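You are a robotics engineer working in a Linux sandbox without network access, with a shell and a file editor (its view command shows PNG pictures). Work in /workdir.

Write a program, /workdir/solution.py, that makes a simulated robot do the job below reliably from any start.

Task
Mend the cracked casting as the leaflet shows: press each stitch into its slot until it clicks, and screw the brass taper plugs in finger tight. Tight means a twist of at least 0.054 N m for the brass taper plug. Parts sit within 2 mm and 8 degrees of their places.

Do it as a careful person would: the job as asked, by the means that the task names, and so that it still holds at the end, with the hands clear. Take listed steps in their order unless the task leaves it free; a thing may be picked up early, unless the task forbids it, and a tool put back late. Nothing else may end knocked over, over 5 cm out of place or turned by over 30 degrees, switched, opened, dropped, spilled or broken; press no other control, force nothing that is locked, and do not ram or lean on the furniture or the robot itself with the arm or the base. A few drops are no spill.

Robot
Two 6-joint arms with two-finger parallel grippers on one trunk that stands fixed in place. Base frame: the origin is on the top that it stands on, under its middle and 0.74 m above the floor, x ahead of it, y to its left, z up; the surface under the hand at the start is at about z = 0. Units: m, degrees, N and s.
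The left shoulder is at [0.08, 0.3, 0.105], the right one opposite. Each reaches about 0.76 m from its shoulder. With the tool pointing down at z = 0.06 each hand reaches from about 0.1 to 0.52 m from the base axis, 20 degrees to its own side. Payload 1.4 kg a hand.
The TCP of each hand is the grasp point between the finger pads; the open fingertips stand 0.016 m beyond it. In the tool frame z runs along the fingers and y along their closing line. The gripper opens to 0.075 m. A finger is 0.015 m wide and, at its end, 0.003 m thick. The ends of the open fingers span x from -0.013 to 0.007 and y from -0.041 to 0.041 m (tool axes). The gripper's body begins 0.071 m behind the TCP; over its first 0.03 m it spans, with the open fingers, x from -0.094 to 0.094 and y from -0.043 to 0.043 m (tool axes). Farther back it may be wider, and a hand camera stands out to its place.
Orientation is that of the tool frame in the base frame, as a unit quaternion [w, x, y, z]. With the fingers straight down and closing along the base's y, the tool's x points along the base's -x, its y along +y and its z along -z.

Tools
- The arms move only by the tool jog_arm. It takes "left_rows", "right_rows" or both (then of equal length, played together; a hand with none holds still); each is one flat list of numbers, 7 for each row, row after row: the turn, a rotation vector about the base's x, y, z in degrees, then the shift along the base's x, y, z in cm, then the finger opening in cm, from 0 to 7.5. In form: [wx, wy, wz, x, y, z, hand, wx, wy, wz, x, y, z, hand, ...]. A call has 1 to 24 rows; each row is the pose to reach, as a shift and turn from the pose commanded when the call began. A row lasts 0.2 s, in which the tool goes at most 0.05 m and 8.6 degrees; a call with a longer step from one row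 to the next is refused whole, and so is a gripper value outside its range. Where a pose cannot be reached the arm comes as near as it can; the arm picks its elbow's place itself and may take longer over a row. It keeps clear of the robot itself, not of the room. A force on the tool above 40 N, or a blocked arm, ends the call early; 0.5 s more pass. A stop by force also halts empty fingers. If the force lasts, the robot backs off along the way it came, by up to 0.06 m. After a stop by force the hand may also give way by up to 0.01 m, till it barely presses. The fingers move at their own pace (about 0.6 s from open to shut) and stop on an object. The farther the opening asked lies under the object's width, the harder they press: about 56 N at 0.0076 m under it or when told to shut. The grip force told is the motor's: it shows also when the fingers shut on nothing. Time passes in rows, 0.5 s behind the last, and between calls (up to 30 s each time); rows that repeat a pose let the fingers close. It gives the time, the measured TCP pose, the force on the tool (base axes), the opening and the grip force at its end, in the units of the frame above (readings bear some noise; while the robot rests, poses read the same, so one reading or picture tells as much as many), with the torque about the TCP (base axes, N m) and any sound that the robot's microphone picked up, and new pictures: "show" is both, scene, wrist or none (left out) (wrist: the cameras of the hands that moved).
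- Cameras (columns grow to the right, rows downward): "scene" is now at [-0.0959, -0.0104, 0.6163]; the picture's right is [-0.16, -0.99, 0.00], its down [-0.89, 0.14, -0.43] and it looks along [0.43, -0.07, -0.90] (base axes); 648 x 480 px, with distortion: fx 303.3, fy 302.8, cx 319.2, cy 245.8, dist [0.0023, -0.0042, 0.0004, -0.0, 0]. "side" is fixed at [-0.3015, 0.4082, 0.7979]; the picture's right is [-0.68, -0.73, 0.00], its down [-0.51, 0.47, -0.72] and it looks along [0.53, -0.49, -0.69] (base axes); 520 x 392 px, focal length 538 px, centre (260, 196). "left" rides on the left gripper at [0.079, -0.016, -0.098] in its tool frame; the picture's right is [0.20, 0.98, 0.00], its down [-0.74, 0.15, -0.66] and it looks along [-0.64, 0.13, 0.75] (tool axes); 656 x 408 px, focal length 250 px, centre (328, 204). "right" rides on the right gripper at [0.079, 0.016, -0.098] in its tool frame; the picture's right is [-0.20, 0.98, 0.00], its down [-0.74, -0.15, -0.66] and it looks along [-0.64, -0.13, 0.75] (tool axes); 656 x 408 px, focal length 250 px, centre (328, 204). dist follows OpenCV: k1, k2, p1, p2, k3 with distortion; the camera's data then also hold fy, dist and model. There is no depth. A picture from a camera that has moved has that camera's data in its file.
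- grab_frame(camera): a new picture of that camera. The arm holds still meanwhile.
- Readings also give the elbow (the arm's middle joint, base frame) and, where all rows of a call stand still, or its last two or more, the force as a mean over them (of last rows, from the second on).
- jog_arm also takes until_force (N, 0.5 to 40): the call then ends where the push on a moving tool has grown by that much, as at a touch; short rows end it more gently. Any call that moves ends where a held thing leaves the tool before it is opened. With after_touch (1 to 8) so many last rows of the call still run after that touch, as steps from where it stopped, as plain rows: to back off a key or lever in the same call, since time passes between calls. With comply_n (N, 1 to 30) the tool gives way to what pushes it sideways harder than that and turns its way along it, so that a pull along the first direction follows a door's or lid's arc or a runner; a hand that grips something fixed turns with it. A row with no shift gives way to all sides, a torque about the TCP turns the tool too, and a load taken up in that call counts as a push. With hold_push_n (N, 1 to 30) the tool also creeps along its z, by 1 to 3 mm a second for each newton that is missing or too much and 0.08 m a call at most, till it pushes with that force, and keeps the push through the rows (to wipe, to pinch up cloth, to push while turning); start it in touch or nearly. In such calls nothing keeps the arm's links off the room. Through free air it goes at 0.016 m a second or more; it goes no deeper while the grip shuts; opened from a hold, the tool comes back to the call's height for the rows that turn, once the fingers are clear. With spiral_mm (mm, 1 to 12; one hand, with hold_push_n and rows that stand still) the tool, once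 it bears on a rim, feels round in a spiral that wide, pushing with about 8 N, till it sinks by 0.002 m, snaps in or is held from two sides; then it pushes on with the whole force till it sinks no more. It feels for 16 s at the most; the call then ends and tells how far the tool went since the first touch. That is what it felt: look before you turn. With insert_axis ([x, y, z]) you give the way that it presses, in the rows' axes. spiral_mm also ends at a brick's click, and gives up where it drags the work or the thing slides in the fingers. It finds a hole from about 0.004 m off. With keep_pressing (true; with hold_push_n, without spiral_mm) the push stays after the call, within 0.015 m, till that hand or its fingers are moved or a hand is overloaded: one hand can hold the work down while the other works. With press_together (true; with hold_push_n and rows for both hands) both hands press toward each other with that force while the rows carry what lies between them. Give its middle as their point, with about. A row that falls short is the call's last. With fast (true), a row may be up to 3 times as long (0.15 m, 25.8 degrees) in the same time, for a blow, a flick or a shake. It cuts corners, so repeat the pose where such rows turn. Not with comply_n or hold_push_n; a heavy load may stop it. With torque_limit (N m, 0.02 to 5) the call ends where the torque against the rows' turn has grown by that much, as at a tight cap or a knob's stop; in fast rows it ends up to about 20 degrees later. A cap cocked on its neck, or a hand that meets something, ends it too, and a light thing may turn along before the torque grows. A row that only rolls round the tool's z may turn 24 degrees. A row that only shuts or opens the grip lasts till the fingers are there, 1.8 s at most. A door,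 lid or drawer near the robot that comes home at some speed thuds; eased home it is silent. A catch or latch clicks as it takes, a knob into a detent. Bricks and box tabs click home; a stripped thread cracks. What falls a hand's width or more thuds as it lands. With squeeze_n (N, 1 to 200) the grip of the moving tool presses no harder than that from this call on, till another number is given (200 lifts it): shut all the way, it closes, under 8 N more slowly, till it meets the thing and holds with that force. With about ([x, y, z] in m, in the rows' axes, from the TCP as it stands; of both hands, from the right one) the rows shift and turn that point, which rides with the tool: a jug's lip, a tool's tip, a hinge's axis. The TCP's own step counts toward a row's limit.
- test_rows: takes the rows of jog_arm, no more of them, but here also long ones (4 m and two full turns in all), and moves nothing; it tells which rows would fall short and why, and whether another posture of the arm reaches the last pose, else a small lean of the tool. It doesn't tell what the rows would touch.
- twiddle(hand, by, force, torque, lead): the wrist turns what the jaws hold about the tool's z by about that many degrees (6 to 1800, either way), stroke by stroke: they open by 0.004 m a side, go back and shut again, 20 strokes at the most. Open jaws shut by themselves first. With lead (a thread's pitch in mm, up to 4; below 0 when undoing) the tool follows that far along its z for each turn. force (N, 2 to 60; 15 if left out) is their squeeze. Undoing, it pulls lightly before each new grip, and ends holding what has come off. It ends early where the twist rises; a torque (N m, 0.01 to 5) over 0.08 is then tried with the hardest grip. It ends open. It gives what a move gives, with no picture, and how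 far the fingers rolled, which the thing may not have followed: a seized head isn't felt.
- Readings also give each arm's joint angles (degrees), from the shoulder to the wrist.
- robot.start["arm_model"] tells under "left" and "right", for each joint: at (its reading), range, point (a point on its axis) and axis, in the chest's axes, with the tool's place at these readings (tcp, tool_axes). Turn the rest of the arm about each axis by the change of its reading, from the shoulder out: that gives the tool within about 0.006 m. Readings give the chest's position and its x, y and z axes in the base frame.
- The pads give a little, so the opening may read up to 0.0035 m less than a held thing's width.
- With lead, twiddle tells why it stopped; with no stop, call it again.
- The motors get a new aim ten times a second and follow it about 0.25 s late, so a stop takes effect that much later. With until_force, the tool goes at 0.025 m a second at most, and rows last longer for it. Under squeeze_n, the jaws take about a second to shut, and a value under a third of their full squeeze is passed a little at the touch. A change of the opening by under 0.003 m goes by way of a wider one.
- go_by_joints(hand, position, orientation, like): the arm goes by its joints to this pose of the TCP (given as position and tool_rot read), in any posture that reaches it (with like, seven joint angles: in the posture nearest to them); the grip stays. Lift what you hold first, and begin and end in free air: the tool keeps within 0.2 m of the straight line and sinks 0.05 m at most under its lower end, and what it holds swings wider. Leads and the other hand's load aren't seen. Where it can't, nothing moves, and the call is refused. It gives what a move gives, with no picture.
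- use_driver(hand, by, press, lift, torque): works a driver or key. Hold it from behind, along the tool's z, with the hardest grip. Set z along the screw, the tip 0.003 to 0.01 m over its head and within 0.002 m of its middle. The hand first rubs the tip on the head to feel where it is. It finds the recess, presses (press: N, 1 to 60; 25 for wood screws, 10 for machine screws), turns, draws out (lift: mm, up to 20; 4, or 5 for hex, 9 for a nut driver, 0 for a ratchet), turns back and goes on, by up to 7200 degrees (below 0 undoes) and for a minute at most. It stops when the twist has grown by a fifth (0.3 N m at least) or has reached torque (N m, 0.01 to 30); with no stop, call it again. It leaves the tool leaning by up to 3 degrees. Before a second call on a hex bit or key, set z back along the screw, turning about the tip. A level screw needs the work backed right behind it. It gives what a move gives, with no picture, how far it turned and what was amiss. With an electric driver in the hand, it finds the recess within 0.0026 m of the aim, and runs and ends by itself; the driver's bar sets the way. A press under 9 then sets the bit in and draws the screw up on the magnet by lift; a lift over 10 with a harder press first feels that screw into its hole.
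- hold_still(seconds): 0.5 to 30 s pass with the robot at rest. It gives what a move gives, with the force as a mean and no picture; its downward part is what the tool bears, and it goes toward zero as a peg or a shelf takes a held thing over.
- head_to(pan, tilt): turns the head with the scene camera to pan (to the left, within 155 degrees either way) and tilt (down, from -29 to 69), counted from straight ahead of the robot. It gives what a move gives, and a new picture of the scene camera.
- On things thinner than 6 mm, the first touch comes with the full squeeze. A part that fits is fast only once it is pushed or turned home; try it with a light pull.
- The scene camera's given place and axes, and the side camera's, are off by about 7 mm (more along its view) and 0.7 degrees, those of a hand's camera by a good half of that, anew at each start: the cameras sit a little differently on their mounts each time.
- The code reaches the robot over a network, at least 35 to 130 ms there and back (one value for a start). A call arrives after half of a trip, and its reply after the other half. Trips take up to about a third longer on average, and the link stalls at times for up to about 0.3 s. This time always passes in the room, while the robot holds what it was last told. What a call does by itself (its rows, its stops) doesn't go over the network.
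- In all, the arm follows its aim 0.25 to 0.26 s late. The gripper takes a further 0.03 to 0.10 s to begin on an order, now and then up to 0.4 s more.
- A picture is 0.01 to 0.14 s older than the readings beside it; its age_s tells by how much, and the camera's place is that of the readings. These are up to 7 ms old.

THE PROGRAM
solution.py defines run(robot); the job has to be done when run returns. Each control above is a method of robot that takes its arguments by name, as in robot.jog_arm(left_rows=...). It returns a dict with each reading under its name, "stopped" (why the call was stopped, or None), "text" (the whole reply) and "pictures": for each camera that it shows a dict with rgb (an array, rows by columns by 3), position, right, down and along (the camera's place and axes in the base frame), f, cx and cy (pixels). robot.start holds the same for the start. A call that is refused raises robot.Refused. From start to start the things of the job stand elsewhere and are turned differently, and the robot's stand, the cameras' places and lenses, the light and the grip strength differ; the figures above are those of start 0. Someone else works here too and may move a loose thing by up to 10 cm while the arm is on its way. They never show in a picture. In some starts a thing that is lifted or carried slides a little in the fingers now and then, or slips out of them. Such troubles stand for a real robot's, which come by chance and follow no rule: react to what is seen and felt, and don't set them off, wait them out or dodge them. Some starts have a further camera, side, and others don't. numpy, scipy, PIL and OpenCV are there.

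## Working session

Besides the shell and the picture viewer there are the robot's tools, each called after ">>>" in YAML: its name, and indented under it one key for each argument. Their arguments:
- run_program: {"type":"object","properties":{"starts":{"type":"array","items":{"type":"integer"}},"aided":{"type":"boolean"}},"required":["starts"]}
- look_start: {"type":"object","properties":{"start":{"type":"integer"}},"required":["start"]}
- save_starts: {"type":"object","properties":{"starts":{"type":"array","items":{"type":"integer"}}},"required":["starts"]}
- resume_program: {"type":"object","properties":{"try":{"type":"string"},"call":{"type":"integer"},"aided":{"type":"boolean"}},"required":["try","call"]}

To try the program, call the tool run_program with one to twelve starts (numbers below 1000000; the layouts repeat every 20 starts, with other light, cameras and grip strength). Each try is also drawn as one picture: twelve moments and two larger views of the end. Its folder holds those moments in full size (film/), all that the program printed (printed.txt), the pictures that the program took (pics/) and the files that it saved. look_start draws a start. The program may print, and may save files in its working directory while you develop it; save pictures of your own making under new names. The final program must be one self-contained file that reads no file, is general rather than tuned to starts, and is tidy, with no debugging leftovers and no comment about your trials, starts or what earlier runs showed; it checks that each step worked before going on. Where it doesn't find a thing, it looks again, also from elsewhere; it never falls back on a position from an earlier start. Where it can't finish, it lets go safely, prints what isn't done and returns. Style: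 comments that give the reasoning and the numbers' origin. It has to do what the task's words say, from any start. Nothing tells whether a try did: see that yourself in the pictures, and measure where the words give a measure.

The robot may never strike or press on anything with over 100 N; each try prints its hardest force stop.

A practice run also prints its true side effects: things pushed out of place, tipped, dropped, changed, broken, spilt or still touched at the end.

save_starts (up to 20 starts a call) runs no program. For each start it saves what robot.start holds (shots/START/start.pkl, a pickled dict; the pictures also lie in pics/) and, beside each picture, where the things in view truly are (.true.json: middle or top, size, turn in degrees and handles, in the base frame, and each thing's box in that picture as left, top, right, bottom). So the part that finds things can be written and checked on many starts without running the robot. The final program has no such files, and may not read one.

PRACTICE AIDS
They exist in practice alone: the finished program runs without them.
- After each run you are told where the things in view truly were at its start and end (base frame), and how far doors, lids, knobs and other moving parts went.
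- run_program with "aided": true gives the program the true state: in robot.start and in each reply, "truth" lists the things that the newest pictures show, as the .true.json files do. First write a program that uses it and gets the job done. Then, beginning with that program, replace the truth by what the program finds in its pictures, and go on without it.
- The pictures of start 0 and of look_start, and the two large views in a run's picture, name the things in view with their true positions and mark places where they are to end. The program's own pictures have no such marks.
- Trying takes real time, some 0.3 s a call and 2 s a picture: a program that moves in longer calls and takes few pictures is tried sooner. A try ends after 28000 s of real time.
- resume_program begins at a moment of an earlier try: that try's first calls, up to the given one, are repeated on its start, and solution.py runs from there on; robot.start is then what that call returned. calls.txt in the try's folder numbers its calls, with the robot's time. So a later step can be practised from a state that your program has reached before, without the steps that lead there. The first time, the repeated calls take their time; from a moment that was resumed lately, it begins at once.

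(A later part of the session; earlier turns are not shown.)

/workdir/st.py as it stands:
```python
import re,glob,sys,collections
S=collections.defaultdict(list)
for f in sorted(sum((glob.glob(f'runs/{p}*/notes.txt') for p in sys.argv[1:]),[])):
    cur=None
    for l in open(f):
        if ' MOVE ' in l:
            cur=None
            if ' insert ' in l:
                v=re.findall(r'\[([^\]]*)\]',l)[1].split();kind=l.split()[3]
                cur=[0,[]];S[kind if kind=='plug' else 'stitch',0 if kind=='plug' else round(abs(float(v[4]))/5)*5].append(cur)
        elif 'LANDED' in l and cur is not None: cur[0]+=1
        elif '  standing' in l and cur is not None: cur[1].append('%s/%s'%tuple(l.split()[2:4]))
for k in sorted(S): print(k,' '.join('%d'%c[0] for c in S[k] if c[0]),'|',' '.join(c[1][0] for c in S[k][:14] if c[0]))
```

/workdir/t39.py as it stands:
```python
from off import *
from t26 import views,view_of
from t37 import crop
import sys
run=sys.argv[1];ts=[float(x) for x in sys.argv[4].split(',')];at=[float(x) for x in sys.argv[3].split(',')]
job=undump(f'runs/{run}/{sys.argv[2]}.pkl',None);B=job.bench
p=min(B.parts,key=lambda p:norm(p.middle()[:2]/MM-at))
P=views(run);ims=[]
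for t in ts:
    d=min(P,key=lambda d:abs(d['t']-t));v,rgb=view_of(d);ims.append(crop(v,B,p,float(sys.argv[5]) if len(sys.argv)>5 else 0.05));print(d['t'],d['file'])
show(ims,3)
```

```bash
cd /workdir; cat src/h_scene.py src/i_find.py; cat x_dev.py; cat nt.sh; cat e15.py
```

```text
# ---------------------------------------------------------------- finding the big things

# The leaflet is an A3 sheet that leans back on a stand. Its three dark pictures (mm, from the
# middle of its lower edge: to the left and up the sheet) tell where it is.
LEAFLET_LEAN = 27 * DEG
LEAFLET_PRINT = Solid("dark", [np.insert(np.array(quad), 0, 0, 1) @ rot_y(LEAFLET_LEAN).T * MM for quad in (
    [(-52, 104), (-189, 104), (-189, 26), (-52, 26)], [(102, 55), (86, 116), (-41, 84), (-25, 22)],
    [(204, 192), (194, 232), (111, 210), (122, 170)])], rim=10 * MM)
TESTER_SIZE = np.array([0.11, 0.24, 0.11])
BLOCK_SIZES, BLOCK_HEIGHT = np.array([(140, 92, 22), (184, 92, 20)]) * MM, 22 * MM  # the drilled and the grooved one


def search_mouths(view, casting, span, heights, sigma):
    """The casting's pose from its empty slots and holes, when it is known only roughly."""
    shape = mouths(PLACES)
    tries = sorted((slide(view, shape, nudged(casting, np.r_[0, 0, z * MM, 0, 0, yaw * DEG]), span)
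                    for yaw in range(-9, 10, 3) for z in heights), key=lambda found: -found[0])
    fits = [fit_pose([(view, shape)], casting, sigma, (8, 6, 4, 3, 2, 2), frame) for _, frame in tries[:4]]
    return max(fits, key=lambda fit: fit.matched)


def find_casting(view):
    """Try each green patch within the arms' reach; only the casting has the pattern of mouths."""
    fits = []
    for pixels in blobs(view, "green", 12, 400):
        points = view.on_plane(pixels, CASTING_TOP)
        middle = np.percentile(points, [2, 98], 0).mean(0)
        if 0.1 < middle[0] < 0.6 and abs(middle[1]) < 0.6:
            fits.append(search_mouths(view, pose(middle), 14, [0], spread((20, 20, 0.1), (0.1, 0.1, 5))))
    best = max(fits, key=lambda fit: fit.matched, default=None)
    return best.frame if best and best.matched > 0.5 * len(mouths(PLACES).points) else None


def find_leaflet(view, casting):
    """Boxes for the sheet and for the stand behind it, which lies beyond the casting."""
    tries = [slide(view, LEAFLET_PRINT, pose(casting[:3, 3] * [1, 1, 0] + [0.18, y, 0], rot_z(yaw * DEG)), 40)
             for y in (-0.1, 0, 0.1) for yaw in (-14, -7, 0, 7, 14)]
    score, frame = max((slide(view, LEAFLET_PRINT, frame, 8) for _, frame in tries), key=lambda found: found[0])
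    if score < 0.5:
        return None
    frame = fit_pose([(view, LEAFLET_PRINT)], frame, spread((20, 20, 0.1), (0.1, 0.1, 5)), (6, 4, 3, 2)).frame
    return [box_between(frame @ pose(rotation=rot_y(LEAFLET_LEAN)), [-6 * MM, -0.215, 0], [0.08, 0.215, 0.3]),
            box_between(frame, [-6 * MM, -0.215, 0], [0.2, 0.215, 0.012])]


def find_tester(view):
    """Boxes for the teal tester of the other job and for the chart that stands behind it.

    Seen from above, only its lower edges lie where they seem to lie on the table; all the rest
    seems farther away. So its near corner is the nearest that any of its pixels seems, less a
    margin for the very foot, which lies in shadow.
    """
    mask = cv2.morphologyEx(np.uint8(view.masks["teal"] > 127), cv2.MORPH_OPEN, np.ones((2, 2)))
    _, labels, stats, _ = cv2.connectedComponentsWithStats(mask)
    boxes = []
    for label in np.flatnonzero(stats[1:, cv2.CC_STAT_AREA] > 800) + 1:
        points = view.on_plane(np.argwhere(labels == label)[:, ::-1], 0)
        right = points[:, 1].min()
        corner = pose([points[points[:, 1] < right + 0.1, 0].min(), right, 0])
        if 0.15 < corner[0, 3] < 0.7 and 0 < right < 0.5:
            boxes += [box_between(corner, [-25 * MM, -15 * MM, 0], TESTER_SIZE + 5 * MM),
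                      box_between(corner, [TESTER_SIZE[0], -0.05, 0], [0.3, 0.4, 0.35])]
    return boxes


CELL = 2 * MM
MAP_X, MAP_Y = np.arange(0.05, 0.6, CELL), np.arange(-0.75, 0.45, CELL)


def top_view(views, colour, heights):
    """A map of the share of views in which each spot has a colour at all these heights, and of their number."""
    spots = grid(MAP_X, MAP_Y, [0]).reshape(len(MAP_X), len(MAP_Y), 3)
    votes, seen = np.zeros(spots.shape[:2]), np.zeros(spots.shape[:2])
    for view in views:
        pixels = [view.project(spots + Z_AXIS * z) for z in heights]
        clear = 255 - view.hidden
        clear[[0, -1]], clear[:, [0, -1]] = 0, 0
        weight = np.min([sample(clear, at) for at in pixels], 0) * (np.abs(view.depth(spots) - 0.23) < 0.19)
        votes += weight * np.min([sample(view.masks[colour], at) for at in pixels], 0)
        seen += weight
    return votes / (seen + 0.01), seen


def find_blocks(views):
    """The wooden blocks: a spot is under one if it shows wood both at its foot and at its top."""
    wood = top_view(views, "wood", (2 * MM, BLOCK_HEIGHT - 2 * MM))[0]
    mask = cv2.morphologyEx(cv2.blur(wood, (3, 3)), cv2.MORPH_CLOSE, np.ones((3, 3))) > 0.3
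    mask = cv2.morphologyEx(mask.astype(np.uint8), cv2.MORPH_OPEN, np.ones((7, 7)))
    blocks = []
    for contour in cv2.findContours(mask, cv2.RETR_EXTERNAL, cv2.CHAIN_APPROX_SIMPLE)[0]:
        (column, row), (wide, deep), angle = cv2.minAreaRect(contour)
        rough = np.array([max(wide, deep) * CELL, min(wide, deep) * CELL, BLOCK_HEIGHT])
        size = min([*BLOCK_SIZES[np.abs(BLOCK_SIZES - rough).max(1) < 20 * MM], rough], key=lambda size: size is rough)
        frame = pose([MAP_X[0] + row * CELL, MAP_Y[0] + column * CELL, size[2] / 2], rot_z((90 * (wide > deep) - angle) * DEG))
        if size[0] * size[1] > 0.05 ** 2:
            blocks.append(fit_block(views, Box(frame, size / 2), 5))
    return blocks


def fit_block(views, block, doubt):
    """A block whose place is known to `doubt` mm, moved so that the edges of its top fit these views."""
    top = Solid("wood", [grid([-1, 1], [-1, 1], [1]) * block.half])
    sights = [(view, top) for view in views if view.depth(carry(block.frame, top.bodies[0])).min() > NEAR]
    return Box(fit_pose(sights, block.frame, spread((doubt, doubt, 0.1), (0.1, 0.1, doubt / 2)), (6, 4, 3)).frame, block.half)


def find_bare_spots(views):
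    """Spots on the table, 20 mm apart, with nothing dark or coloured within 30 mm."""
    things, seen = top_view(views, "not table", [3 * MM])
    free = cv2.distanceTransform(((things < 0.5) & (seen > 0.5)).astype(np.uint8), cv2.DIST_L2, 3) * CELL
    spots = grid(MAP_X[::10], MAP_Y[::10], [0])[free[::10, ::10].ravel() > 30 * MM]
    return spots[(spots[:, 0] > 0.14) & (np.abs(spots[:, 1]) < 0.6)]


# ---------------------------------------------------------------- finding the parts

# The heights at which a part's lowest point may rest over a block (in a drilled hole, in a groove,
# on top) and over the casting (in a hole or slot, on top).
RESTS_ON_BLOCK, RESTS_ON_CASTING = np.array([11, 16, 21]) * MM, np.array([13, 18, 24]) * MM

# Scores: a part in plain view has more than SURE, and things that merely look alike less than FOUND.
SURE, FOUND, SUSPECT = 0.62, 0.45, 0.3


def upright(frame):
    return frame[2, 2] > cos(25 * DEG)


def lies_flat(frame):
    return abs(frame[2, 2]) < 0.5


def support(bench, point):
    """The top of the casting or block under a point, or of the table."""
    under = [box for box in bench.low() if distances(np.r_[point[:2], 10 * MM][None], [box])[0] < 0]
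    return max((2 * box.half[2] for box in under), default=0.0)


def levelled(bench, kind, frame):
    """Unless a part is sunk into a hole or a groove, it lies flat on what is under it."""
    box = part_box(kind, frame)
    top = support(bench, box.frame[:3, 3])
    sunk = top > 0 and corners(box)[:, 2].min() < top - 2.5 * MM
    return frame if sunk else raised(at_rest(kind, frame), top)


def shapes_of(bench, kind, frame):
    """An upright stitch is known by its discs; any other also by its bare steel."""
    if kind == "plug":
        sunk = support(bench, frame[:3, 3]) - frame[2, 3] if upright(frame) else 0.0
        return [part_shape(kind, sunk=sunk)]
    return [part_shape(kind)] + [steel_shape(kind)] * (not upright(frame))


def points_on(shape, frame):
    return carry(frame, np.concatenate(shape.bodies)[::5])


def stances(kind, colour, along, toward):
    """The ways in which a part may lie to make a patch of this colour that is longest `along`."""
    turns = along + np.array([-14, 0, 14]) * DEG
    if kind == "plug":
        return ([rot_z(turn) @ rot_x(roll) for turn in (0, 30 * DEG) for roll in (0, np.pi)]
                + [rot_z(turn + flip) @ rot_x(np.pi / 2) for turn in turns for flip in (-np.pi / 2, np.pi / 2)])
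    if colour == "steel":
        return ([rot_z(turn) @ rot_x(roll) for turn in turns for roll in (-np.pi / 2, np.pi / 2, np.pi)]
                + [rot_z(turn * DEG) @ rot_y(np.pi / 2) for turn in range(0, 360, 30)])
    return ([rot_z(along) @ rot_x(roll) for roll in (0, -np.pi / 2, np.pi / 2)]
            + [rot_z(toward + turn * DEG) @ rot_y(np.pi / 2) for turn in (-50, -25, 0, 25, 50)])


def guesses(bench, view, colour, kinds):
    """For each patch of a colour in a view, the few poses of parts that explain it best."""
    kinds = [kind for kind in kinds if COLOUR[kind] == colour or colour == "steel" and kind != "plug"]
    if not kinds:
        return
    for pixels in blobs(view, colour, {"steel": 0, "brass": 2, "yellow": 5}.get(colour, 9), 150 if colour == "steel" else 25):
        flat, centre = view.on_plane(pixels, 10 * MM), pixels.mean(0)
        middle = flat.mean(0)
        spreads, axes = np.linalg.eigh(np.cov(flat[:, :2].T))
        if (norm(middle - view.camera[:3, 3]) > 0.45 or not 0.03 < middle[0] < 0.62 or middle[1] < -0.76
                or spreads[1] > (35 * MM) ** 2 or spreads[0] > (11 * MM) ** 2):
            continue
        top = max(support(bench, view.on_plane(centre, z * MM)) for z in (25, 35, 45))
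        rests = [0.0, *(() if top == 0 else RESTS_ON_CASTING if top > BLOCK_HEIGHT else RESTS_ON_BLOCK)]
        found = []
        for kind, rest in product(kinds, rests):
            shape = steel_shape(kind) if colour == "steel" else part_shape(kind)
            for rotation in stances(kind, colour, heading(axes[:, 1]), heading(view.camera[:3, 3] - middle)):
                frame = pose(rotation=rotation)
                frame = raised(frame, rest - corners(part_box(kind, frame))[:, 2].min())
                seen = carry(frame, np.percentile(np.concatenate(shape.bodies), [0, 100], 0).mean(0))
                frame = shifted(frame, view.on_plane(centre, seen[2]) - seen)
                under = support(bench, part_box(kind, frame).frame[:3, 3])
                if (rest > 0) == (under > 0) and (rest > under - 3 * MM or upright(frame)):
                    found.append((*slide(view, shape, frame, 6), kind, shape))
        found.sort(key=lambda guess: -guess[0])
        for score, frame, kind, shape in found[:4]:
            if score > max(0.35, found[0][0] - 0.15):
                yield Part(kind, fit_pose([(view, shape)], frame, lying_sigma(frame, 4, 0.3, 12, 0.3), (3, 2)).frame)


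def lying_sigma(frame, shift, height, turn, tilt):
    """How well a resting part's pose is known: it may slide and turn about the vertical, but hardly more."""
    return spread((shift, shift, height), tilt + turn * frame[2, :3] ** 2)


def ribbed(view, kind, frame):
    """From 0 to 1: how plainly the side that faces the camera is striped once for each lobe."""
    eye = carry(inv(frame), view.camera[:3, 3])
    if abs(eye[1]) < 0.4 * norm(eye):  # seen this slantwise, the stripes can't be told
        return 0.85
    along = (np.arange(8 * LOBES[kind]) / 8 + (1 / 8 - LOBES[kind]) / 2) * PITCH
    points = grid(along, [np.sign(eye[1]) * 4 * MM], np.array([5, 8.5, 12]) * MM).reshape(-1, 3, 3)
    level = sample(view.masks["shade"], view.project(carry(frame, points))).mean(1)
    wave = abs(((level - level.mean()) * np.exp(2j * np.pi * along / PITCH)).mean()) * np.sqrt(2)
    return ramp(wave / (level.std() + 0.01), 0.35, 0.3)


def sights_of(bench, part, views, span):
    """Each view that should show a part, with the shape it shows and how well it does."""
    middle, sights = part.middle(), []
    for view, shape in product(views, shapes_of(bench, part.kind, part.frame)):
        eye, points = view.camera[:3, 3], points_on(shape, part.frame)
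        if norm(eye - middle) > 0.45 or view.depth(middle) < 0.05 or not shape.faces(view, part.frame):
            continue
        if (view.shows(view.project(points)) & unblocked(points, eye, bench.low())).mean() > 0.7:
            score, frame = slide(view, shape, part.frame, span)
            if shape.colour == "steel":
                score *= ribbed(view, part.kind, frame)
            sights.append((score, view, shape))
    return sights


def agreement(part, sights):
    """How well the views bear a part out, from 0 to 1; glare spoils some, so the worst are left out.

    From one side alone, a plug that stands looks like one that lies. Parts mostly stand.
    """
    if not sights:
        return 0.0
    own, steel = (np.sort([score for score, _, shape in sights if (shape.colour == "steel") == bare]) for bare in (False, True))
    if len(steel):  # the discs, now in shadow, tell little more than which way round the stitch lies
        score = steel[len(steel) // 2:].mean() * (0.6 + 0.4 * min(own[-1] / 0.4, 1) if len(own) else 0.7)
    else:
        score = own[len(own) // 4:].mean()
    rays = [view.camera[:3, 3] - part.middle() for view in {view for _, view, _ in sights}]
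    one_sided = max(angle_between(a, b) for a, b in product(rays, rays)) < 25 * DEG
    return score * (0.72 if one_sided else len(rays) / (len(rays) + 0.25)) * (1 if upright(part.frame) else 0.9)


def overlap(part, other):
    return min(distances(a.middle()[None], [b.box()])[0] for a, b in ((part, other), (other, part))) < 4 * MM


def find_parts(bench, views):
    """The parts, besides the known ones, on which the views agree; each hides its pixels from those after it."""
    parts = []

    def lacking(kind):
        return KIT[kind] > sum(part.kind == kind for part in parts + bench.parts)

    def ruled_out(part):
        return (any(overlap(part, other) for other in parts + bench.parts)
                or sum(overlap(part, other) for other in bench.missed) > 1)

    views = [view.behind([corners(box) for box in BASE_PLATES + [part.box() for part in bench.parts]]) for view in views]
    for least, colours in ((SURE, [*COLOUR.values()]), (SUSPECT, [*COLOUR.values(), "steel"])):
        kinds = [kind for kind in KIT if lacking(kind)]
        found = [part for view, colour in product(views, colours) for part in guesses(bench, view, colour, kinds)]
        for part in found:
            part.score = agreement(part, sights_of(bench, part, views, 3))
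        for part in sorted(found, key=lambda part: -part.score):
            if part.score < least or not lacking(part.kind) or ruled_out(part):
                continue
            alikes = [Part(part.kind, frame, part.score) for frame in look_alikes(part.kind, part.frame)]
            part, sights = max(((alike, sights_of(bench, alike, views, 3)) for alike in alikes),
                               key=lambda pair: agreement(*pair))
            part.score = agreement(part, sights)
            if part.score > least:
                good = [(view, shape) for score, view, shape in sights if score > 0.5 * part.score]
                fit = fit_pose(good, part.frame, resting_sigma(bench, part, 5, 0.15), (4, 3, 2))
                part.frame = levelled(bench, part.kind, fit.frame)
                parts.append(part)
                views = [view.behind([corners(part.box())]) for view in views]
    return parts


def resting_sigma(bench, part, shift, height):
    """A plug that stands in a hole may lean; all else lies flat."""
    in_hole = part.kind == "plug" and support(bench, part.frame[:3, 3]) > part.frame[2, 3] + 1 * MM
    return lying_sigma(part.frame, shift, height, 12, 8 if in_hole else 0.6)


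# ---- dev
import pickle,os,time
np.set_printoptions(precision=1,suppress=True,linewidth=200)
NOTES=[]
def note(*a):
    s=' '.join(('%.1f'%x if isinstance(x,(float,np.floating)) else str(x)) for x in a)
    with open('notes.txt','a') as f: f.write('%5.0f %s\n'%(CLOCK[0],s))
CLOCK=[0];TRUTH={}
_take=Hand.take
def take(self,reply):
    CLOCK[0]=reply['time_s']
    if reply.get('truth'): TRUTH['now']=reply['truth']
    if reply.get('stopped') or reply.get('heard'): note('   reply',reply.get('stopped'),reply.get('heard'))
    return _take(self,reply)
Hand.take=take
def vec(T): return np.r_[T[:3,3]/MM,rotvec(T[:3,:3]@DOWN)/DEG]
def pv(T): return np.r_[T[:3,3]/MM,rotvec(T[:3,:3])/DEG]
PICS=[]
_pic=Hand.picture
def picture(self):
    p=_pic(self);PICS.append(dict(pic={k:v for k,v in p.items() if k!='rgb'},tool=self.where(),mount=self.mount,gap=self.gap,side=self.side,truth=self.reply.get('truth'),t=CLOCK[0]));return p
Hand.picture=picture
def plain(o):
    if isinstance(o,Box): return ('Box',o.frame,o.half)
    if isinstance(o,(list,tuple)): return [plain(x) for x in o]
    return o
DOWN4=pose(rotation=DOWN)
NAME={'long':'long stitch','medium':'medium stitch','short':'short stitch','plug':'brass taper plug'}
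def true_of(frame,part):
    c=part_box(part.kind,frame).frame[:3,3]
    L=[t for t in TRUTH.get('now',[]) if t['name']==NAME[part.kind]]
    s='| me %s'%(c/MM)
    if not L: return s
    t=min(L,key=lambda t:norm(t['centre']-c))
    return s+' true %s y%d t%d'%(np.array(t['centre'])/MM,t['yaw'],t['tilt'])
def dump(job,name):
    rb=job.robot;job.robot=None;R=[h.reply for h in job.hands]
    for h in job.hands: h.robot=None;h.reply={k:v for k,v in h.reply.items() if k!='pictures'}
    import copyreg
    def enc(o):
        if isinstance(o,(Box,Held,Move,Grasp,Ease)): return ('@nt',type(o).__name__,[enc(x) for x in o])
        if isinstance(o,(Job,Hand,ArmModel,Bench,Part)):
            if id(o) in seen: return ('@ref',id(o))
            seen.add(id(o));return ('@obj',type(o).__name__,id(o),{k:enc(v) for k,v in o.__dict__.items()})
        if isinstance(o,list): return [enc(x) for x in o]
        return o
    seen=set();pickle.dump((CALLS[0],enc(job)),open(name,'wb'));note('DUMP',name,'call',CALLS[0])
    job.robot=rb
    for h,r in zip(job.hands,R): h.robot=rb;h.reply=r
def undump(name,robot):
    seen={}
    def dec(o):
        if isinstance(o,list): return [dec(x) for x in o]
        if isinstance(o,tuple) and o and isinstance(o[0],str):
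            if o[0]=='@nt': return globals()[o[1]](*[dec(x) for x in o[2]])
            if o[0]=='@ref': return seen[o[1]]
            if o[0]=='@obj':
                x=seen[o[2]]=object.__new__(globals()[o[1]]);x.__dict__.update({k:dec(v) for k,v in o[3].items()});return x
        return o
    n,d=pickle.load(open(name,'rb'));job=dec(d);job.robot=robot;CALLS[0]=n
    for h in job.hands: h.robot=robot
    return job
CALLS=[0]
class Counted:
    def __init__(s,r): s.r=r
    def __getattr__(s,k):
        a=getattr(s.r,k)
        if k in('start','Refused'): return a
        def f(**kw):
            CALLS[0]+=1;return a(**kw)
        return f
_fill=Job.fill
def fill(self,index):
    import resource;note('RSS',resource.getrusage(resource.RUSAGE_SELF).ru_maxrss//1024,time.strftime('%H:%M:%S'),time.process_time());pickle.dump(PICS,open('pics.pkl','wb'))
    dump(self,'fill%d.pkl'%index);return _fill(self,index)
Job.fill=fill
_run=run
def run(robot):
    try: _run(Counted(robot))
    finally:
        pickle.dump([{k:v for k,v in d.items() if k!='pic'}|{'pic':{k:v for k,v in d['pic'].items() if k!='rgb'}} for d in PICS],open('pics.pkl','wb'))
#!/bin/bash
# nt.sh run pattern
grep -E "$2" runs/$1/notes.txt | sed -E 's/np.float64\(([0-9.]+)\)/\1/g; s/stopped in row ([0-9]+) \(([a-z]+) hand\): the force on the tool changed.*got/touch \1/; s/ +/ /g; s/[()'"'"',]//g' | cut -c1-${3:-200}
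def run(robot):
    job=undump('/workdir/runs/026_start20/fill5.pkl',robot);job.searches=1;B=job.bench
    for p in B.loose(): p.frame=levelled(B,p.kind,p.frame)
    near=lambda at:min(B.loose(),key=lambda p:norm(p.middle()[:2]/MM-at))
    m=move_aside(B,job.hands,[near((125,-222))])
    if job.pick(m): job.put_down(m.hand,m.target)
    others=[p for p in B.loose('plug') if p is not near((158,-262))];loose=Bench.loose
    Bench.loose=lambda s,kind=None:[p for p in loose(s,kind) if kind is None or p not in others]
    Job.screw=lambda s,h,i:(s.release(h,22*MM),h.rise(HOVER))
    try: job.fill(9)
    except Trouble as t: note('FAILED',t);job.let_go()
    job.park()
```

```bash
cd /workdir; python3 st.py 035 | tail -30; ls runs/035_start52; cat runs/035_start52/printed.txt | head -40; cat off.py | head -60; grep -n "bare" *.py | grep -v "^lib\|^solution" | head
```

```text
('plug', 0) 1 1 2 1 1 1 1 1 1 1 1 1 1 1 1 1 1 1 1 1 1 1 1 1 1 1 1 1 1 1 1 1 1 2 1 1 1 1 3 1 1 1 1 1 1 | 27/32 29/32 28/34 21/32 24/33 23/30 27/31 24/30 23/30 20/30 31/35 28/34 27/34 29/35
('stitch', 0) 2 1 2 1 1 2 2 1 1 1 2 2 2 1 2 1 1 1 1 2 1 1 2 1 1 1 1 | 59/59 35/35 18/18 26/29 54/55 20/21 47/47 21/21 22/22 42/45 30/30 30/30
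('stitch', 15) 6 4 2 1 1 1 3 1 1 1 1 | 24/24 27/28 25/25 33/35 28/31 37/37 52/52 29/30 40/42 12/12 25/26
('stitch', 30) 2 1 1 1 1 1 2 | 44/45 18/20 12/12 16/22 18/18 39/40 19/20
('stitch', 40) 14 3 1 | 14/30 8/37 9/18
calls.txt
fill0.pkl
fill1.pkl
fill2.pkl
fill3.pkl
fill4.pkl
fill5.pkl
fill6.pkl
fill7.pkl
fill8.pkl
fill9.pkl
film
film.png
notes.txt
pics
pics.pkl
printed.txt
solution.py
Place 9: the table was not where it should be; trying again.
Place 9: the table was not where it should be; trying again.
Place 9: the plug part is not where it was; trying again.
At a plug part, the fingers did not close on the part; trying another way.
Place 10: the plug part is not where it was; trying again.
All five stitches clicked home, and all five plugs are tight.
from solution import *
import solution as S
from dev import show
S.note=lambda *a:None
def distance_to_rod(points, start, end):
    share = ((points - start) @ (end - start) / norm(end - start) ** 2).clip(0, 1)
    return norm(points - start - share[:, None] * (end - start), axis=1).min()
def refused(self,path):
    out=set();b=arm_base(self.side)
    for k,q in enumerate(path):
        P=carry(links(q,self.side)[0],BODY_POINTS)
        if distance_to_rod(P,0*Z_AXIS,Z_AXIS)<0.033 or distance_to_rod(P,b*[1,1,0],b)<0.064 or distance_to_rod(P,b*[1,-1,0],b*[1,-1,3])<0.064: out.add(k)
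    return out
Hand.refused=refused
def plan_view(B,extra=(),sc=1.0):
    im=np.full((int(620*sc),int(1300*sc),3),235,np.uint8)
    px=lambda P:np.int32(np.c_[(0.52-P[:,1])*1000*sc,(0.62-P[:,0])*1000*sc])
    for s in B.bare: cv2.circle(im,tuple(px(s[None])[0]),1,(150,150,150),-1)
    for boxes,c in ((B.tall,(200,200,255)),(B.low(),(190,220,170)),(BASE_PLATES,(120,120,120))):
        for b in boxes: cv2.fillConvexPoly(im,cv2.convexHull(px(corners(b))),c)
    for p in B.parts: cv2.fillConvexPoly(im,cv2.convexHull(px(corners(p.box()))),{'long':(220,0,0),'medium':(0,0,220),'short':(230,200,0),'plug':(140,90,0)}[p.kind])
    for P in extra:
        for q in px(P): cv2.circle(im,tuple(q),1,(0,0,0),-1)
    return im
def why(job,part,idx):
    pl=Planner(job.bench,job.hands,part,idx)
    for g in grasps(part.kind,part.frame):
        L=[]
        for h in pl.hands:
            tool=part.frame@g.tool;J=[h.model.readings_for(raised(tool,z)) for z in (0,HOVER)]
            if min(room_to_limits(j) for j in J)<0: L.append('%s -'%h.name[0]);continue
            L.append('%s lim%3.0f elbow%3.0f room%5.1f %s'%(h.name[0],min(room_to_limits(j) for j in J)/DEG,J[0][2]/DEG,job.bench.room(h,J[0],opening_for(g,TIGHT),pl.boxes)/MM,'' if h.may_stand(tool) else 'guard'))
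        if any(len(l)>3 for l in L): print('xyz'[np.argmax(abs(g.closing))],'%4.0f %4.1f'%(np.arcsin(-(part.frame@g.tool)[2,0])/DEG,g.cost),L)
off.py:18:    for s in B.bare: cv2.circle(im,tuple(px(s[None])[0]),1,(150,150,150),-1)
p1.py:123:sub('j_plan.py','''# hand jerky: first with room to spare, then barely, and at last for a part that lies in a cranny.
p1.py:125:''','''# hand jerky: first with room to spare, then barely, and at last for a part that lies in a cranny.
p1.py:241:        barely = ease._replace(margin=min(ease.margin, 2 * MM) - 1 * MM, bend=0)
p1.py:242:        if not (self.refind(hand, part) and Planner(self.bench, self.hands, part, None).can_pick(hand, part.frame, grasp, barely)):
p1.py:247:        seen, barely = self.refind(hand, part), ease._replace(margin=min(ease.margin, 2 * MM) - 1 * MM, bend=0)
p1.py:248:        if seen is None or not Planner(self.bench, self.hands, part, None).can_pick(hand, part.frame, grasp, barely):
t25.py:15:    B=Bench(B0.casting,[Box(*b) for b in B0.tall]);B.blocks=find_blocks(V);B.bare=find_bare_spots(V);B.parts=find_parts(B,V)
t43.py:8:    B=Bench(B0.casting,B0.tall);B.blocks=find_blocks(V);B.bare=find_bare_spots(V);t=time.time();B.parts=find_parts(B,V)
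t50.py:7:B=Bench(B0.casting,B0.tall);B.blocks=find_blocks(V);B.bare=find_bare_spots(V);print('blocks',rss(),time.time()-t);B.parts=find_parts(B,V);print('parts',rss(),time.time()-t)
```

```bash
cd /workdir; cat src/c_vision.py
```

```text
# ---------------------------------------------------------------- pictures

# Images are kept in 8 bits, to save memory. These tables give their levels as shares and as linear light.
SHARES = np.linspace(0, 1, 256, dtype="f")
LINEAR = np.where(SHARES < 0.04045, SHARES / 12.92, ((SHARES + 0.055) / 1.055) ** 2.4).astype("f")

# Hue range (degrees) and the saturation at which a pixel counts by half, after white balance.
PAINTS = {"yellow": (34.5, 60, 0.3), "red": (-8, 13, 0.3), "blue": (208, 230, 0.28),
          "brown": (22, 34.5, 0.28), "green": (100, 170, 0.13), "teal": (188, 224, 0.2)}
NEAR = 0.02  # what is nearer to the lens than this is cut off


def ramp(value, middle, width):
    return np.clip((value - middle) / width + 0.5, 0, 1)


def sample(image, pixels, table=SHARES):
    """An image's values between its pixels."""
    flat, last = pixels.reshape(-1, 2), np.array(image.shape[1::-1]) - 1
    low, high = (end.clip(0, last).astype(int) for end in (flat.min(0), flat.max(0)))
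    patch, at = cv2.LUT(image[low[1]:high[1] + 2, low[0]:high[0] + 2], table), np.float32(pixels - low)
    return cv2.remap(patch, at[..., 0], at[..., 1], cv2.INTER_LINEAR, borderMode=cv2.BORDER_REPLICATE)


def paint_masks(light):
    """For each colour, how surely each pixel has it; and under "shade", half the pixel's brightness."""
    hue, saturation, value = cv2.split(cv2.cvtColor(np.sqrt(cv2.GaussianBlur(light, (0, 0), 0.5)), cv2.COLOR_RGB2HSV))
    hue = (hue + 20) % 360 - 20
    masks = {name: ramp(hue, low, 3) * (1 - ramp(hue, high, 3)) * ramp(saturation, least, least) * ramp(value, 0.12, 0.08)
             for name, (low, high, least) in PAINTS.items()}

    def closed(image, size):
        return cv2.morphologyEx(image, cv2.MORPH_CLOSE, np.ones((size, size)))

    masks["shade"], masks["black"] = value / 2, 1 - ramp(value, 0.5, 0.3)
    masks["dark"] = 1 - ramp(value / (closed(value, 41) + 0.01), 0.65, 0.3)
    masks["not table"] = np.maximum(masks["black"], ramp(saturation, 0.25, 0.1))

    # Brass that mirrors wood takes on its hue, but more saturated; yellow plastic is bright as well.
    brown, vivid = masks.pop("brown"), ramp(saturation, 0.64, 0.06)
    plastic = ramp(saturation, 0.62, 0.06) * ramp(value, 0.85, 0.1) * ramp(hue, 42, 2)
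    brass = np.maximum(masks["yellow"], brown * vivid) * (1 - plastic)
    glint = closed(brass, 9) * ramp(value, 1.15, 0.1) * (1 - plastic)
    masks["wood"], masks["brass"] = brown * (1 - vivid), np.maximum(brass, glint)

    # Bare steel is striped lighter and darker than what it lies on, but neither black nor coloured.
    around = cv2.medianBlur(np.uint8(value.clip(0, 1.25) * 200), 61) / np.float32(200)
    grey = 1 - ramp(saturation, 0.3, 0.1) * ramp(value, 0.45, 0.1)
    stripes = ramp(np.abs(value / (around + 0.01) - 1), 0.15, 0.1) * cv2.erode(grey, np.ones((3, 3)))
    black = cv2.morphologyEx(1 - ramp(value, 0.35, 0.1), cv2.MORPH_OPEN, np.ones((3, 3)))
    masks["steel"] = closed(stripes, 5) * grey * (1 - black)
    return {name: cv2.convertScaleAbs(mask, alpha=255) for name, mask in masks.items()}


def camera_pose(picture):
    axes = np.array([picture["right"], picture["down"], picture["along"]]).T
    return pose(picture["position"], Rotation.from_matrix(axes).as_matrix())


class View:
    """A picture with the table as white, what colours it has where, and its camera's pose."""

    def __init__(self, picture, camera):
        rgb = picture["rgb"]
        self.camera = camera
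        self.focal = np.array([picture["f"], picture.get("fy", picture["f"])])
        self.centre = np.array([picture["cx"], picture["cy"]])
        self.size = np.array(rgb.shape[1::-1])
        if picture.get("dist") is not None:
            lens = np.c_[np.r_[np.diag(self.focal), [[0, 0]]], np.r_[self.centre, 1]]
            rgb = cv2.undistort(rgb, lens, np.asarray(picture["dist"], float))
        self.rgb, self.hidden = np.ascontiguousarray(rgb), np.zeros(rgb.shape[:2], np.uint8)
        self.white = self.table_colour()
        self.masks = paint_masks(cv2.LUT(self.rgb, LINEAR) / self.white)

    def table_colour(self):
        """The usual colour of what is bright and nearly grey on the near part of the table."""
        pixels = grid(range(0, self.size[0], 4), range(0, self.size[1], 4)).astype(int)
        colours = LINEAR[self.rgb[pixels[:, 1], pixels[:, 0]]]
        level, spot = colours.mean(1), self.on_plane(pixels, 0)
        grey = (np.ptp(colours, axis=1) < 0.45 * level) & (level > 0.6 * np.percentile(level, 75))
        table = grey & (np.abs(spot[:, 0] - 0.22) < 0.2) & (np.abs(spot[:, 1]) < 0.65)
        return np.median(colours[table if table.sum() > 150 else grey], 0)

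    def behind(self, bodies):
        """The same view, blind where these convex bodies are."""
        view, mask = copy.copy(self), np.zeros(self.hidden.shape, np.uint8)
        for body in bodies:
            depth = self.depth(body)
            ahead, back = body[depth > NEAR], body[depth <= NEAR]
            if len(ahead):
                share = (depth[depth > NEAR, None] - NEAR) / (depth[depth > NEAR, None] - depth[depth <= NEAR])
                cut = (ahead[:, None] + share[..., None] * (back - ahead[:, None])).reshape(-1, 3)
                cv2.fillConvexPoly(mask, cv2.convexHull(np.int32(self.project(np.r_[ahead, cut]).round())), 255)
        view.hidden = np.maximum(self.hidden, cv2.dilate(mask, np.ones((3, 3))))
        return view

    def depth(self, points):
        return (points - self.camera[:3, 3]) @ self.camera[:3, 2]

    def project(self, points):
        local = (np.asarray(points) - self.camera[:3, 3]) @ self.camera[:3, :3]
        return local[..., :2] / np.maximum(local[..., 2:], 0.005) * self.focal + self.centre

    def on_plane(self, pixels, height):
        flat = (np.asarray(pixels) - self.centre) / self.focal
        ray = np.concatenate([flat, np.ones_like(flat[..., :1])], -1) @ self.camera[:3, :3].T
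        return self.camera[:3, 3] + ray * (height - self.camera[2, 3]) / np.minimum(ray[..., 2:], -0.01)

    def shows(self, pixels, margin=3):
        inside = ((pixels >= margin) & (pixels <= self.size - 1 - margin)).all(-1)
        return inside & (sample(self.hidden, pixels[None])[0] < 0.1)


# ---------------------------------------------------------------- fitting shapes to pictures

class Outline:
    """Flat round patches of one colour that face along z: discs, or the mouths of bores."""

    def __init__(self, colour, centres, radius, angles):
        self.colour, self.rim = colour, 6 * MM
        self.bodies = [circle(radius, 0) + centre for centre in centres]
        self.normals = np.array([rot_z(a * DEG)[0] for ring in angles for a in ring])
        self.points = np.repeat(np.array(centres), [len(ring) for ring in angles], 0) + radius * self.normals

    def faces(self, view, frame):
        return angle_between(view.camera[:3, 3] - frame[:3, 3], frame[:3, 2]) < 70 * DEG

    def contour(self, view, frame):
        """Points on the outline, and the outward direction at each in the picture."""
        pixels = view.project(carry(frame, self.points))
        along = view.project(carry(frame, self.points + np.cross(Z_AXIS, self.normals) * 1e-4)) - pixels
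        outward = along[:, ::-1] * [-1, 1]
        return self.points, outward / np.maximum(norm(outward, axis=1), 1e-9)[:, None]


class Solid:
    """Convex bodies of one colour, seen by their common silhouette."""

    def __init__(self, colour, bodies, rim=4 * MM):
        self.colour, self.bodies, self.rim = colour, bodies, rim

    def faces(self, view, frame):
        return True

    def contour(self, view, frame):
        pixels = [view.project(carry(frame, body)) for body in self.bodies]
        hulls = [cv2.convexHull(p.astype("f"), returnPoints=False)[:, 0] for p in pixels]
        points, outward = [], []
        for body, pixel, hull in zip(self.bodies, pixels, hulls):
            along = np.roll(pixel[hull], -1, 0) - pixel[hull]
            length = np.r_[0, np.cumsum(norm(along, axis=1))]
            at = np.linspace(0, length[-1], int(np.clip(length[-1] / 2.5, 12, 90)), endpoint=False) + 0.01
            side = np.minimum(np.searchsorted(length, at) - 1, len(hull) - 1)
            share = ((at - length[side]) / np.diff(length)[side])[:, None]
            point = body[hull][side] * (1 - share) + np.roll(body[hull], -1, 0)[side] * share
            free, seen = np.ones(len(at), bool), view.project(carry(frame, point))
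            for other, rim in zip(pixels, hulls):
                if other is not pixel:
                    rim = other[rim].astype("f")
                    free &= [cv2.pointPolygonTest(rim, tuple(p), True) < -1.5 for p in seen]
            points.append(point[free])
            outward.append((along[:, ::-1] * [1, -1] / norm(along, axis=1)[:, None].clip(1e-9))[side][free])
        return np.concatenate(points), np.concatenate(outward)


def without(colour, share):
    """A projector that takes most of one colour's direction out of any colour."""
    direction = np.array(colour) / norm(colour)
    return (np.eye(3) - share * np.outer(direction, direction)).astype("f")


# An edge is located in whatever does not vary beside it: brass has facets of any brightness,
# and the discs lie on grey steel of any brightness, so for them only the tint counts.
EDGE_FILTER = {"brass": without((1, 0.58, 0.12), 0.8)}
EDGE_BIAS = 0.19  # px: the tone curve and sharpening make the bright side of an edge this much wider


def find_edges(view, shape, pixels, outward, reach):
    """How far out each point's edge lies in the picture (px), and where one was found."""
    steps = np.arange(-reach - 3, reach + 3.01, 0.5)
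    line = pixels[:, None] + steps[:, None] * outward[:, None]
    mask = sample(view.masks[shape.colour], line) * (1 - sample(view.hidden, line))
    if isinstance(shape, Outline) and shape.colour != "dark":
        colour = cv2.cvtColor(sample(view.rgb, line), cv2.COLOR_RGB2YCrCb)[..., 1:]
    else:
        colour = sample(view.rgb, line, LINEAR) / view.white @ EDGE_FILTER.get(shape.colour, np.eye(3))
    middle = np.arange(5, len(steps) - 5)
    drop = mask[:, middle - 4] - mask[:, middle + 4]
    slope = norm(colour[:, middle + 2] - colour[:, middle - 2], axis=2)
    merit = np.sqrt(slope) * np.clip(drop, 0, 0.6) * (1 - 0.35 * np.abs(steps[middle]) / reach)
    rows, best = np.arange(len(pixels)), np.argmax(merit[:, 1:-1], 1) + 1
    best = np.clip(best + np.argmax([slope[rows, best + k] for k in (-1, 0, 1)], 0) - 1, 1, len(middle) - 2)
    before, peak, after = (slope[rows, best + k] for k in (-1, 0, 1))
    away = steps[middle][best] + 0.25 * np.clip((before - after) / np.minimum(before - 2 * peak + after, -1e-6), -2, 2)
    if shape.colour == "dark":
        away += EDGE_BIAS
    return away, (drop[rows, best] > 0.35) & view.shows(pixels + away[:, None] * outward)


Fit = namedtuple("Fit", "frame matched in_sight weight")


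def fit_pose(sights, prior, sigma, reaches=(4, 3, 2, 2), start=None):
    """The pose that lays shapes' contours on the edges in their views, held loosely to a prior.

    Also tells how many contour points then lie on an edge, how many are in sight, and the
    inverse covariance that the edges alone give the pose.
    """
    frame, matched, in_sight, known = prior if start is None else start, 0, 0, np.zeros((6, 6))
    for reach in reaches:
        pairs, in_sight, matched = [], 0, 0
        for view, shape in sights:
            points, outward = shape.contour(view, frame)
            pixels = view.project(carry(frame, points))
            away, found = find_edges(view, shape, pixels, outward, reach)
            in_sight += view.shows(pixels).sum()
            pairs.append((view, points[found], outward[found], ((pixels * outward).sum(1) + away)[found]))
        if sum(len(pair[1]) for pair in pairs) < 6:
            break

        def miss(step):
            moved = nudged(frame, step)
            return np.concatenate([(view.project(carry(moved, points)) * outward).sum(1) - edge
                                   for view, points, outward, edge in pairs])

        for _ in range(3):
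            error, slope = slopes(miss, 6)
            # Neighbouring points share their errors, so each counts for about half.
            weight = 0.5 / (max(0.35, reach / 4 - 0.15) ** 2 + error ** 2)
            known = slope.T * weight @ slope
            frame = nudged(frame, -np.linalg.solve(known + np.diag(sigma ** -2),
                                                   slope.T @ (weight * error) + offset(frame, prior) / sigma ** 2))
        matched = (np.abs(miss(np.zeros(6))) < 0.8).sum()
    return Fit(frame, matched, in_sight, known)


def draw(view, shape, frame, corner, size, zoom=1):
    """The shape's silhouette in a window of the picture."""
    image = np.zeros((size[1] * zoom, size[0] * zoom), np.uint8)
    for body in shape.bodies:
        pixels = (view.project(carry(frame, body)) - corner + 0.5) * zoom - 0.5
        cv2.fillConvexPoly(image, cv2.convexHull(np.int32(pixels.clip(-9e3, 9e3) * 16)), 255, cv2.LINE_8, 4)
    return cv2.resize(image, tuple(size), interpolation=cv2.INTER_AREA).astype("f") / 255


def window(image, corner, size, outside):
    """The shares in a part of an image that may reach past its border."""
    part = cv2.warpAffine(image, np.c_[np.eye(2), -corner], tuple(size), flags=cv2.INTER_NEAREST, borderValue=outside)
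    return cv2.LUT(part, SHARES)


def slide(view, shape, frame, span):
    """Slide a shape up to span px over its colour; returns the best overlap (1 at most) and pose.

    Colour that spills over the silhouette counts against it, and hidden pixels don't count.
    """
    points = carry(frame, np.concatenate(shape.bodies))
    middle, pixels = points.mean(0), view.project(points)
    if not shape.faces(view, frame) or view.depth(points).min() < 0.04 or np.ptp(pixels, axis=0).max() > 700:
        return 0.0, frame
    rim = int(np.clip(shape.rim * view.focal[0] / view.depth(middle), 3, 20))
    corner = np.floor(pixels.min(0)) - rim - 1
    size = (np.ceil(pixels.max(0)) + rim + 2 - corner).astype(int)
    inside = draw(view, shape, frame, corner, size, 3 if size.max() < 120 else 1)
    around = cv2.dilate(inside, cv2.getStructuringElement(cv2.MORPH_ELLIPSE, (2 * rim + 1,) * 2))
    around = np.maximum(around - np.minimum(3 * cv2.GaussianBlur(inside, (0, 0), 0.8), 1), 0)  # blur spills by a pixel
    visible = 1 - window(view.hidden, corner - span, size + 2 * span, 255)
    colour = window(view.masks[shape.colour], corner - span, size + 2 * span, 0) * visible
    overlap = cv2.matchTemplate(colour, inside - around, cv2.TM_CCORR)
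    overlap /= np.maximum(cv2.matchTemplate(visible, inside, cv2.TM_CCORR), 0.6 * inside.sum() + 1e-6)
    _, score, _, at = cv2.minMaxLoc(overlap)
    return score, shifted(frame, view.on_plane(view.project(middle) + at - span, middle[2]) - middle)


def blobs(view, colour, join, least):
    """The pixels of each patch of a colour; patches within join px count as one."""
    mask = np.uint8((view.masks[colour] > 127) & (view.hidden == 0))
    count, labels = cv2.connectedComponents(cv2.dilate(mask, np.ones((join + 1, join + 1))))
    pixels = np.argwhere(mask)[:, ::-1]
    label = labels[pixels[:, 1], pixels[:, 0]]
    return [pixels[label == k] for k in np.flatnonzero(np.bincount(label, minlength=count) >= least)]
```

```bash
cd /workdir; cat runs/0{2[6-9],3*}_*/printed.txt | grep -v "^  \|^Traceback" | sed -E 's/Place [0-9]+: //' | sort | uniq -c | sort -rn | head -30; grep -l "held up" runs/0{2[6-9],3*}_*/printed.txt; python3 t39.py 035_start52 fill8 0,0 1145 2>&1 | tail -1 >/dev/null; grep -n "DUMP" runs/035_start50/notes.txt runs/035_start54/notes.txt | head -20
```

```text
      9 All five stitches clicked home, and all five plugs are tight.
      6 the plug part is not where it was; trying again.
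      6 
      4 <run_path>.Trouble: the hand was held up
      3 the arm was held up; trying again.
      3 [ 158.5 -268.3   30.9    0.    15.    -0. ]
      3 During handling of the above exception, another exception occurred:
      3 At a plug part, the fingers did not close on the part; trying another way.
      3 At a medium part, the fingers met something on the way down; trying another way.
      2 the table was not where it should be; trying again.
      2 the hand was held up; trying again.
      1 | me [ 158.8 -260.4    7.2] true [ 161. -255.    6.] y3 t90
      1 | me [ 158.7 -260.3    7.4] true [ 161. -255.    6.] y3 t90
      1 tool [ 162.3 -266.4   31.3    0.1   15.    -0.9] True [ 161.4 -266.1   36.2    0.2   15.4   -0.8] [-0.7, 0.2, -2.2]
      1 tool [ 159.2 -266.3   31.4    0.2   15.    -1.1] True [ 156.6 -266.1   33.8    0.2   15.6   -1.2] [-0.6, -0.2, -0.6]
      1 tool [ 159.  -266.3   32.     0.2   15.    -1.1] True [ 157.4 -265.8   34.1    0.1   15.5   -1. ] [1.5, -0.9, -2.6]
      1 time_s: 274.0
      1 the part does not go in; trying again.
      1 the medium part is not where it was; trying again.
      1 the long part is not where it was; trying again.
      1 right_tool_rot: [0.098, 0.642, 0.756, -0.078]
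      1 right_position: [0.1018, -0.5329, 0.16]
      1 right_moment: [0.02, -0.03, -0.03]
      1 right_joint angles: [-80.2, -10.8, 0.0, 105.6, 70.8, 89.6, 0.4]
      1 right_gripper_force: 0.1
      1 right_force: [-0.2, -0.2, -0.4]
      1 right_finger_gap: 0.0095
      1 right_elbow: [0.055, -0.2709, 0.364]
      1 right pitch 30 yaw 41 lim 5 room 3.4 [ 11. -70. 155.  79. 117.  52.] right hand would fall short: row 11, 12, 13 (row 11: the arm would meet the robot's body; short by 0.042 m and 13.0 degrees; no clear posture reaches the last pose from here)
      1 right pitch 30 yaw 101 lim 1 room 8.6 [-73. -60. 154.  82.  62. -87.] right hand would fall short: row 10, 11, 12, 13 (row 10: the arm would meet the robot's body; short by 0.013 m and 6.0 degrees; no clear posture reaches the last pose from here)
runs/026_start20/printed.txt
runs/026_start23/printed.txt
runs/029_start20/printed.txt
runs/035_start40/printed.txt
runs/035_start50/notes.txt:41:  251 DUMP fill0.pkl call 124
runs/035_start50/notes.txt:72:  322 DUMP fill1.pkl call 164
runs/035_start50/notes.txt:104:  372 DUMP fill2.pkl call 198
runs/035_start54/notes.txt:26:  151 DUMP fill0.pkl call 83
runs/035_start54/notes.txt:72:  241 DUMP fill1.pkl call 140
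runs/035_start54/notes.txt:102:  288 DUMP fill2.pkl call 172
runs/035_start54/notes.txt:248:  567 DUMP fill3.pkl call 386
runs/035_start54/notes.txt:286:  627 DUMP fill4.pkl call 425
runs/035_start54/notes.txt:316:  670 DUMP fill5.pkl call 455
runs/035_start54/notes.txt:383:  898 DUMP fill6.pkl call 583
runs/035_start54/notes.txt:450: 1134 DUMP fill7.pkl call 710
runs/035_start54/notes.txt:517: 1362 DUMP fill8.pkl call 836
runs/035_start54/notes.txt:592: 1604 DUMP fill9.pkl call 969
```

```bash
cd /workdir; awk '$1>=1100 && $1<=1330' runs/035_start52/notes.txt | grep -v "casting\|settled" | sed -E 's/np.float64\(([0-9.]+)\)/\1/g; s/ +/ /g' | cut -c1-220 | head -60
```

```text
 1100 foot 0.91 13.0 13.2 36 42 | me [ 334.6 -144.3 31.2] true [ 331. -137. 31.] y46 t0
 1106 reply stopped in row 4 (right hand): the torque grew by the amount asked; the commanded pose is now the measured one None
 1106 stroke 13 8.2 13.2 [-0.04, -0.06, 0.0]
 1110 foot 0.91 13.0 13.3 36 42 | me [ 334.6 -144.3 31.3] true [ 331. -137. 31.] y46 t0
 1112 RSS 185 20:08:51 17.7
 1112 DUMP fill8.pkl call 655
 1112 MOVE 8 plug left set down 8.0 [249.9 9.6 18.3 -26.3 -43. -59. ] [ 198.2 -50. 36.1 64.5 -0. -168. ]
 1126 refind plug ['0.91', '0.83'] [ 2.3 -1.2 0.1 -0.1 -0. 0.1] | me [260.5 -7.7 6.6] true [256. 1. 6.] y17 t90
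 1131 reply stopped in row 12 (left hand): the force on the tool changed by as much as was asked; the commanded pose now lies on the row's line, as far along as the tool got None
 1132 reply stopped in row 3 (left hand): the force on the tool changed by as much as was asked; the commanded pose now lies on the row's line, as far along as the tool got None
 1135 gripped 12.2 | me [260.5 -7.7 6.5] true [256. 1. 6.] y-64 t90
 1145 in fingers 0.89 15 21
 1145 moved px [1.2 2.1] [-0.2 -0.6 -4.9 3.3 -0.2 -0. ]
 1145 watch [ 19.2 0.6 -36.8 35.3 -35.6 -84.9] False | me [212. -48.8 39.9] true [208. -41. 44.] y-180 t1
 1151 TROUBLE the table was not where it should be
 1162 in fingers 0.85 17 21
 1162 moved px [0.3 0.8] [-0. -1.3 -0.2 -0.5 0.1 -0. ]
 1162 watch [ 19.2 0.6 -36.8 35.3 -35.6 -84.9] False | me [211.3 -45.6 34.2] true [207. -35. 35.] y-102 t86
 1168 reply stopped in row 13 (left hand): the force on the tool changed by as much as was asked; the commanded pose now lies on the row's line, as far along as the tool got None
 1170 reply stopped in row 5 (left hand): the force on the tool changed by as much as was asked; the commanded pose now lies on the row's line, as far along as the tool got None
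 1170 put down [ 1.7 -3.7 -1.8 -0.4 -1.3 0.5] | me [211.8 -53.9 6.5] true [208. -43. 6.] y-118 t88
 1191 survey 4 [('plug', 0.77, array([211.1, -49.9, 6.5]))]
 1191 MOVE 8 plug left set down 8.0 [210.8 -31.8 18.3 -37.1 -37.7 -83.3] [ 198.2 -50. 36.1 64.5 -0. -168. ]
 1201 refind plug ['0.87', '0.79'] [-1.1 0.6 -1.7 0. -0.4 0.1] | me [210.1 -49.3 4.8] true [208. -43. 6.] y-10 t90
 1206 reply stopped in row 12 (left hand): the force on the tool changed by as much as was asked; the commanded pose now lies on the row's line, as far along as the tool got None
 1208 reply stopped in row 3 (left hand): the force on the tool changed by as much as was asked; the commanded pose now lies on the row's line, as far along as the tool got None
 1211 gripped 12.2 | me [210.1 -49.3 6.5] true [210. -43. 6.] y-124 t90
 1221 in fingers 0.89 19 21
 1221 moved px [0.8 2.6] [ 0.4 -1.1 -7.1 3.2 -0.5 -0. ]
 1221 watch [ 20.9 1.1 -40.8 35. -35.7 -85.1] False | me [210.5 -50.3 39.3] true [206. -41. 46.] y-180 t0
 1226 TROUBLE the table was not where it should be
 1237 in fingers 0.85 18 21
 1237 moved px [0.8 1.2] [-0.4 0.7 0.6 -0. 0.3 -0. ]
 1237 watch [ 20.9 1.1 -40.8 35. -35.7 -85.1] False | me [208.9 -46.8 36.8] true [205. -34. 39.] y-98 t87
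 1244 reply stopped in row 14 (left hand): the force on the tool changed by as much as was asked; the commanded pose now lies on the row's line, as far along as the tool got None
 1245 reply stopped in row 4 (left hand): the force on the tool changed by as much as was asked; the commanded pose now lies on the row's line, as far along as the tool got None
 1245 put down [ 2.6 -8.7 -3.2 -0.3 -2.4 1.1] | me [212.6 -59.3 6.5] true [208. -46. 6.] y-156 t90
 1269 survey 4 [('plug', 0.78, array([211.2, -53.3, 6.5]))]
 1269 MOVE 8 plug left set down 8.0 [211.3 -35.2 18.3 -37.5 -37.5 -84.3] [ 198.2 -50. 36.1 64.5 -0. -168. ]
 1275 refind plug ['0.04', '0.00'] [-9. 15.9 -0. 0. 0. 0. ] | me [202.3 -37.5 6.5] true [164. 32. 6.] y-12 t90
 1275 TROUBLE the plug part is not where it was
 1294 survey 4 [('plug', 0.77, array([166.8, 24.4, 6.5]))]
 1294 MOVE 8 plug left set down 8.0 [167. 42.5 18.3 -37.7 -37.4 -84.7] [ 198.2 -10. 36.1 64.5 -0. -168. ]
 1301 refind plug ['0.88', '0.80'] [-1.3 1.1 -0.9 -0.2 -0.6 0.1] | me [165.7 25.4 5.7] true [164. 32. 6.] y-12 t90
 1306 reply stopped in row 13 (left hand): the force on the tool changed by as much as was asked; the commanded pose now lies on the row's line, as far along as the tool got None
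 1308 reply stopped in row 3 (left hand): the force on the tool changed by as much as was asked; the commanded pose now lies on the row's line, as far along as the tool got None
 1311 gripped 12.2 | me [165.7 25.4 6.5] true [165. 32. 6.] y-29 t90
 1320 in fingers 0.87 16 21
 1320 moved px [0.5 2.2] [ 0.4 -0.7 -4.5 2.4 -0.3 -0. ]
 1320 watch [ 17.9 0.7 -38.2 34.5 -34.9 -85.2] False | me [210.5 -9.5 39.7] true [206. -1. 44.] y-179 t0
 1327 reply stopped in row 14 (left hand): the force on the tool changed by as much as was asked (hand on the robot's body); the commanded pose now lies on the row's line, as far along as the tool got None
 1328 reply stopped in row 4 (left hand): the force on the tool changed by as much as was asked; the commanded pose now lies on the row's line, as far along as the tool got None
 1328 put down [ 2.4 -0.3 -5. -0. 1.5 0.1] | me [213. -10.3 18. ] true [208. -2. 18.] y180 t4
```

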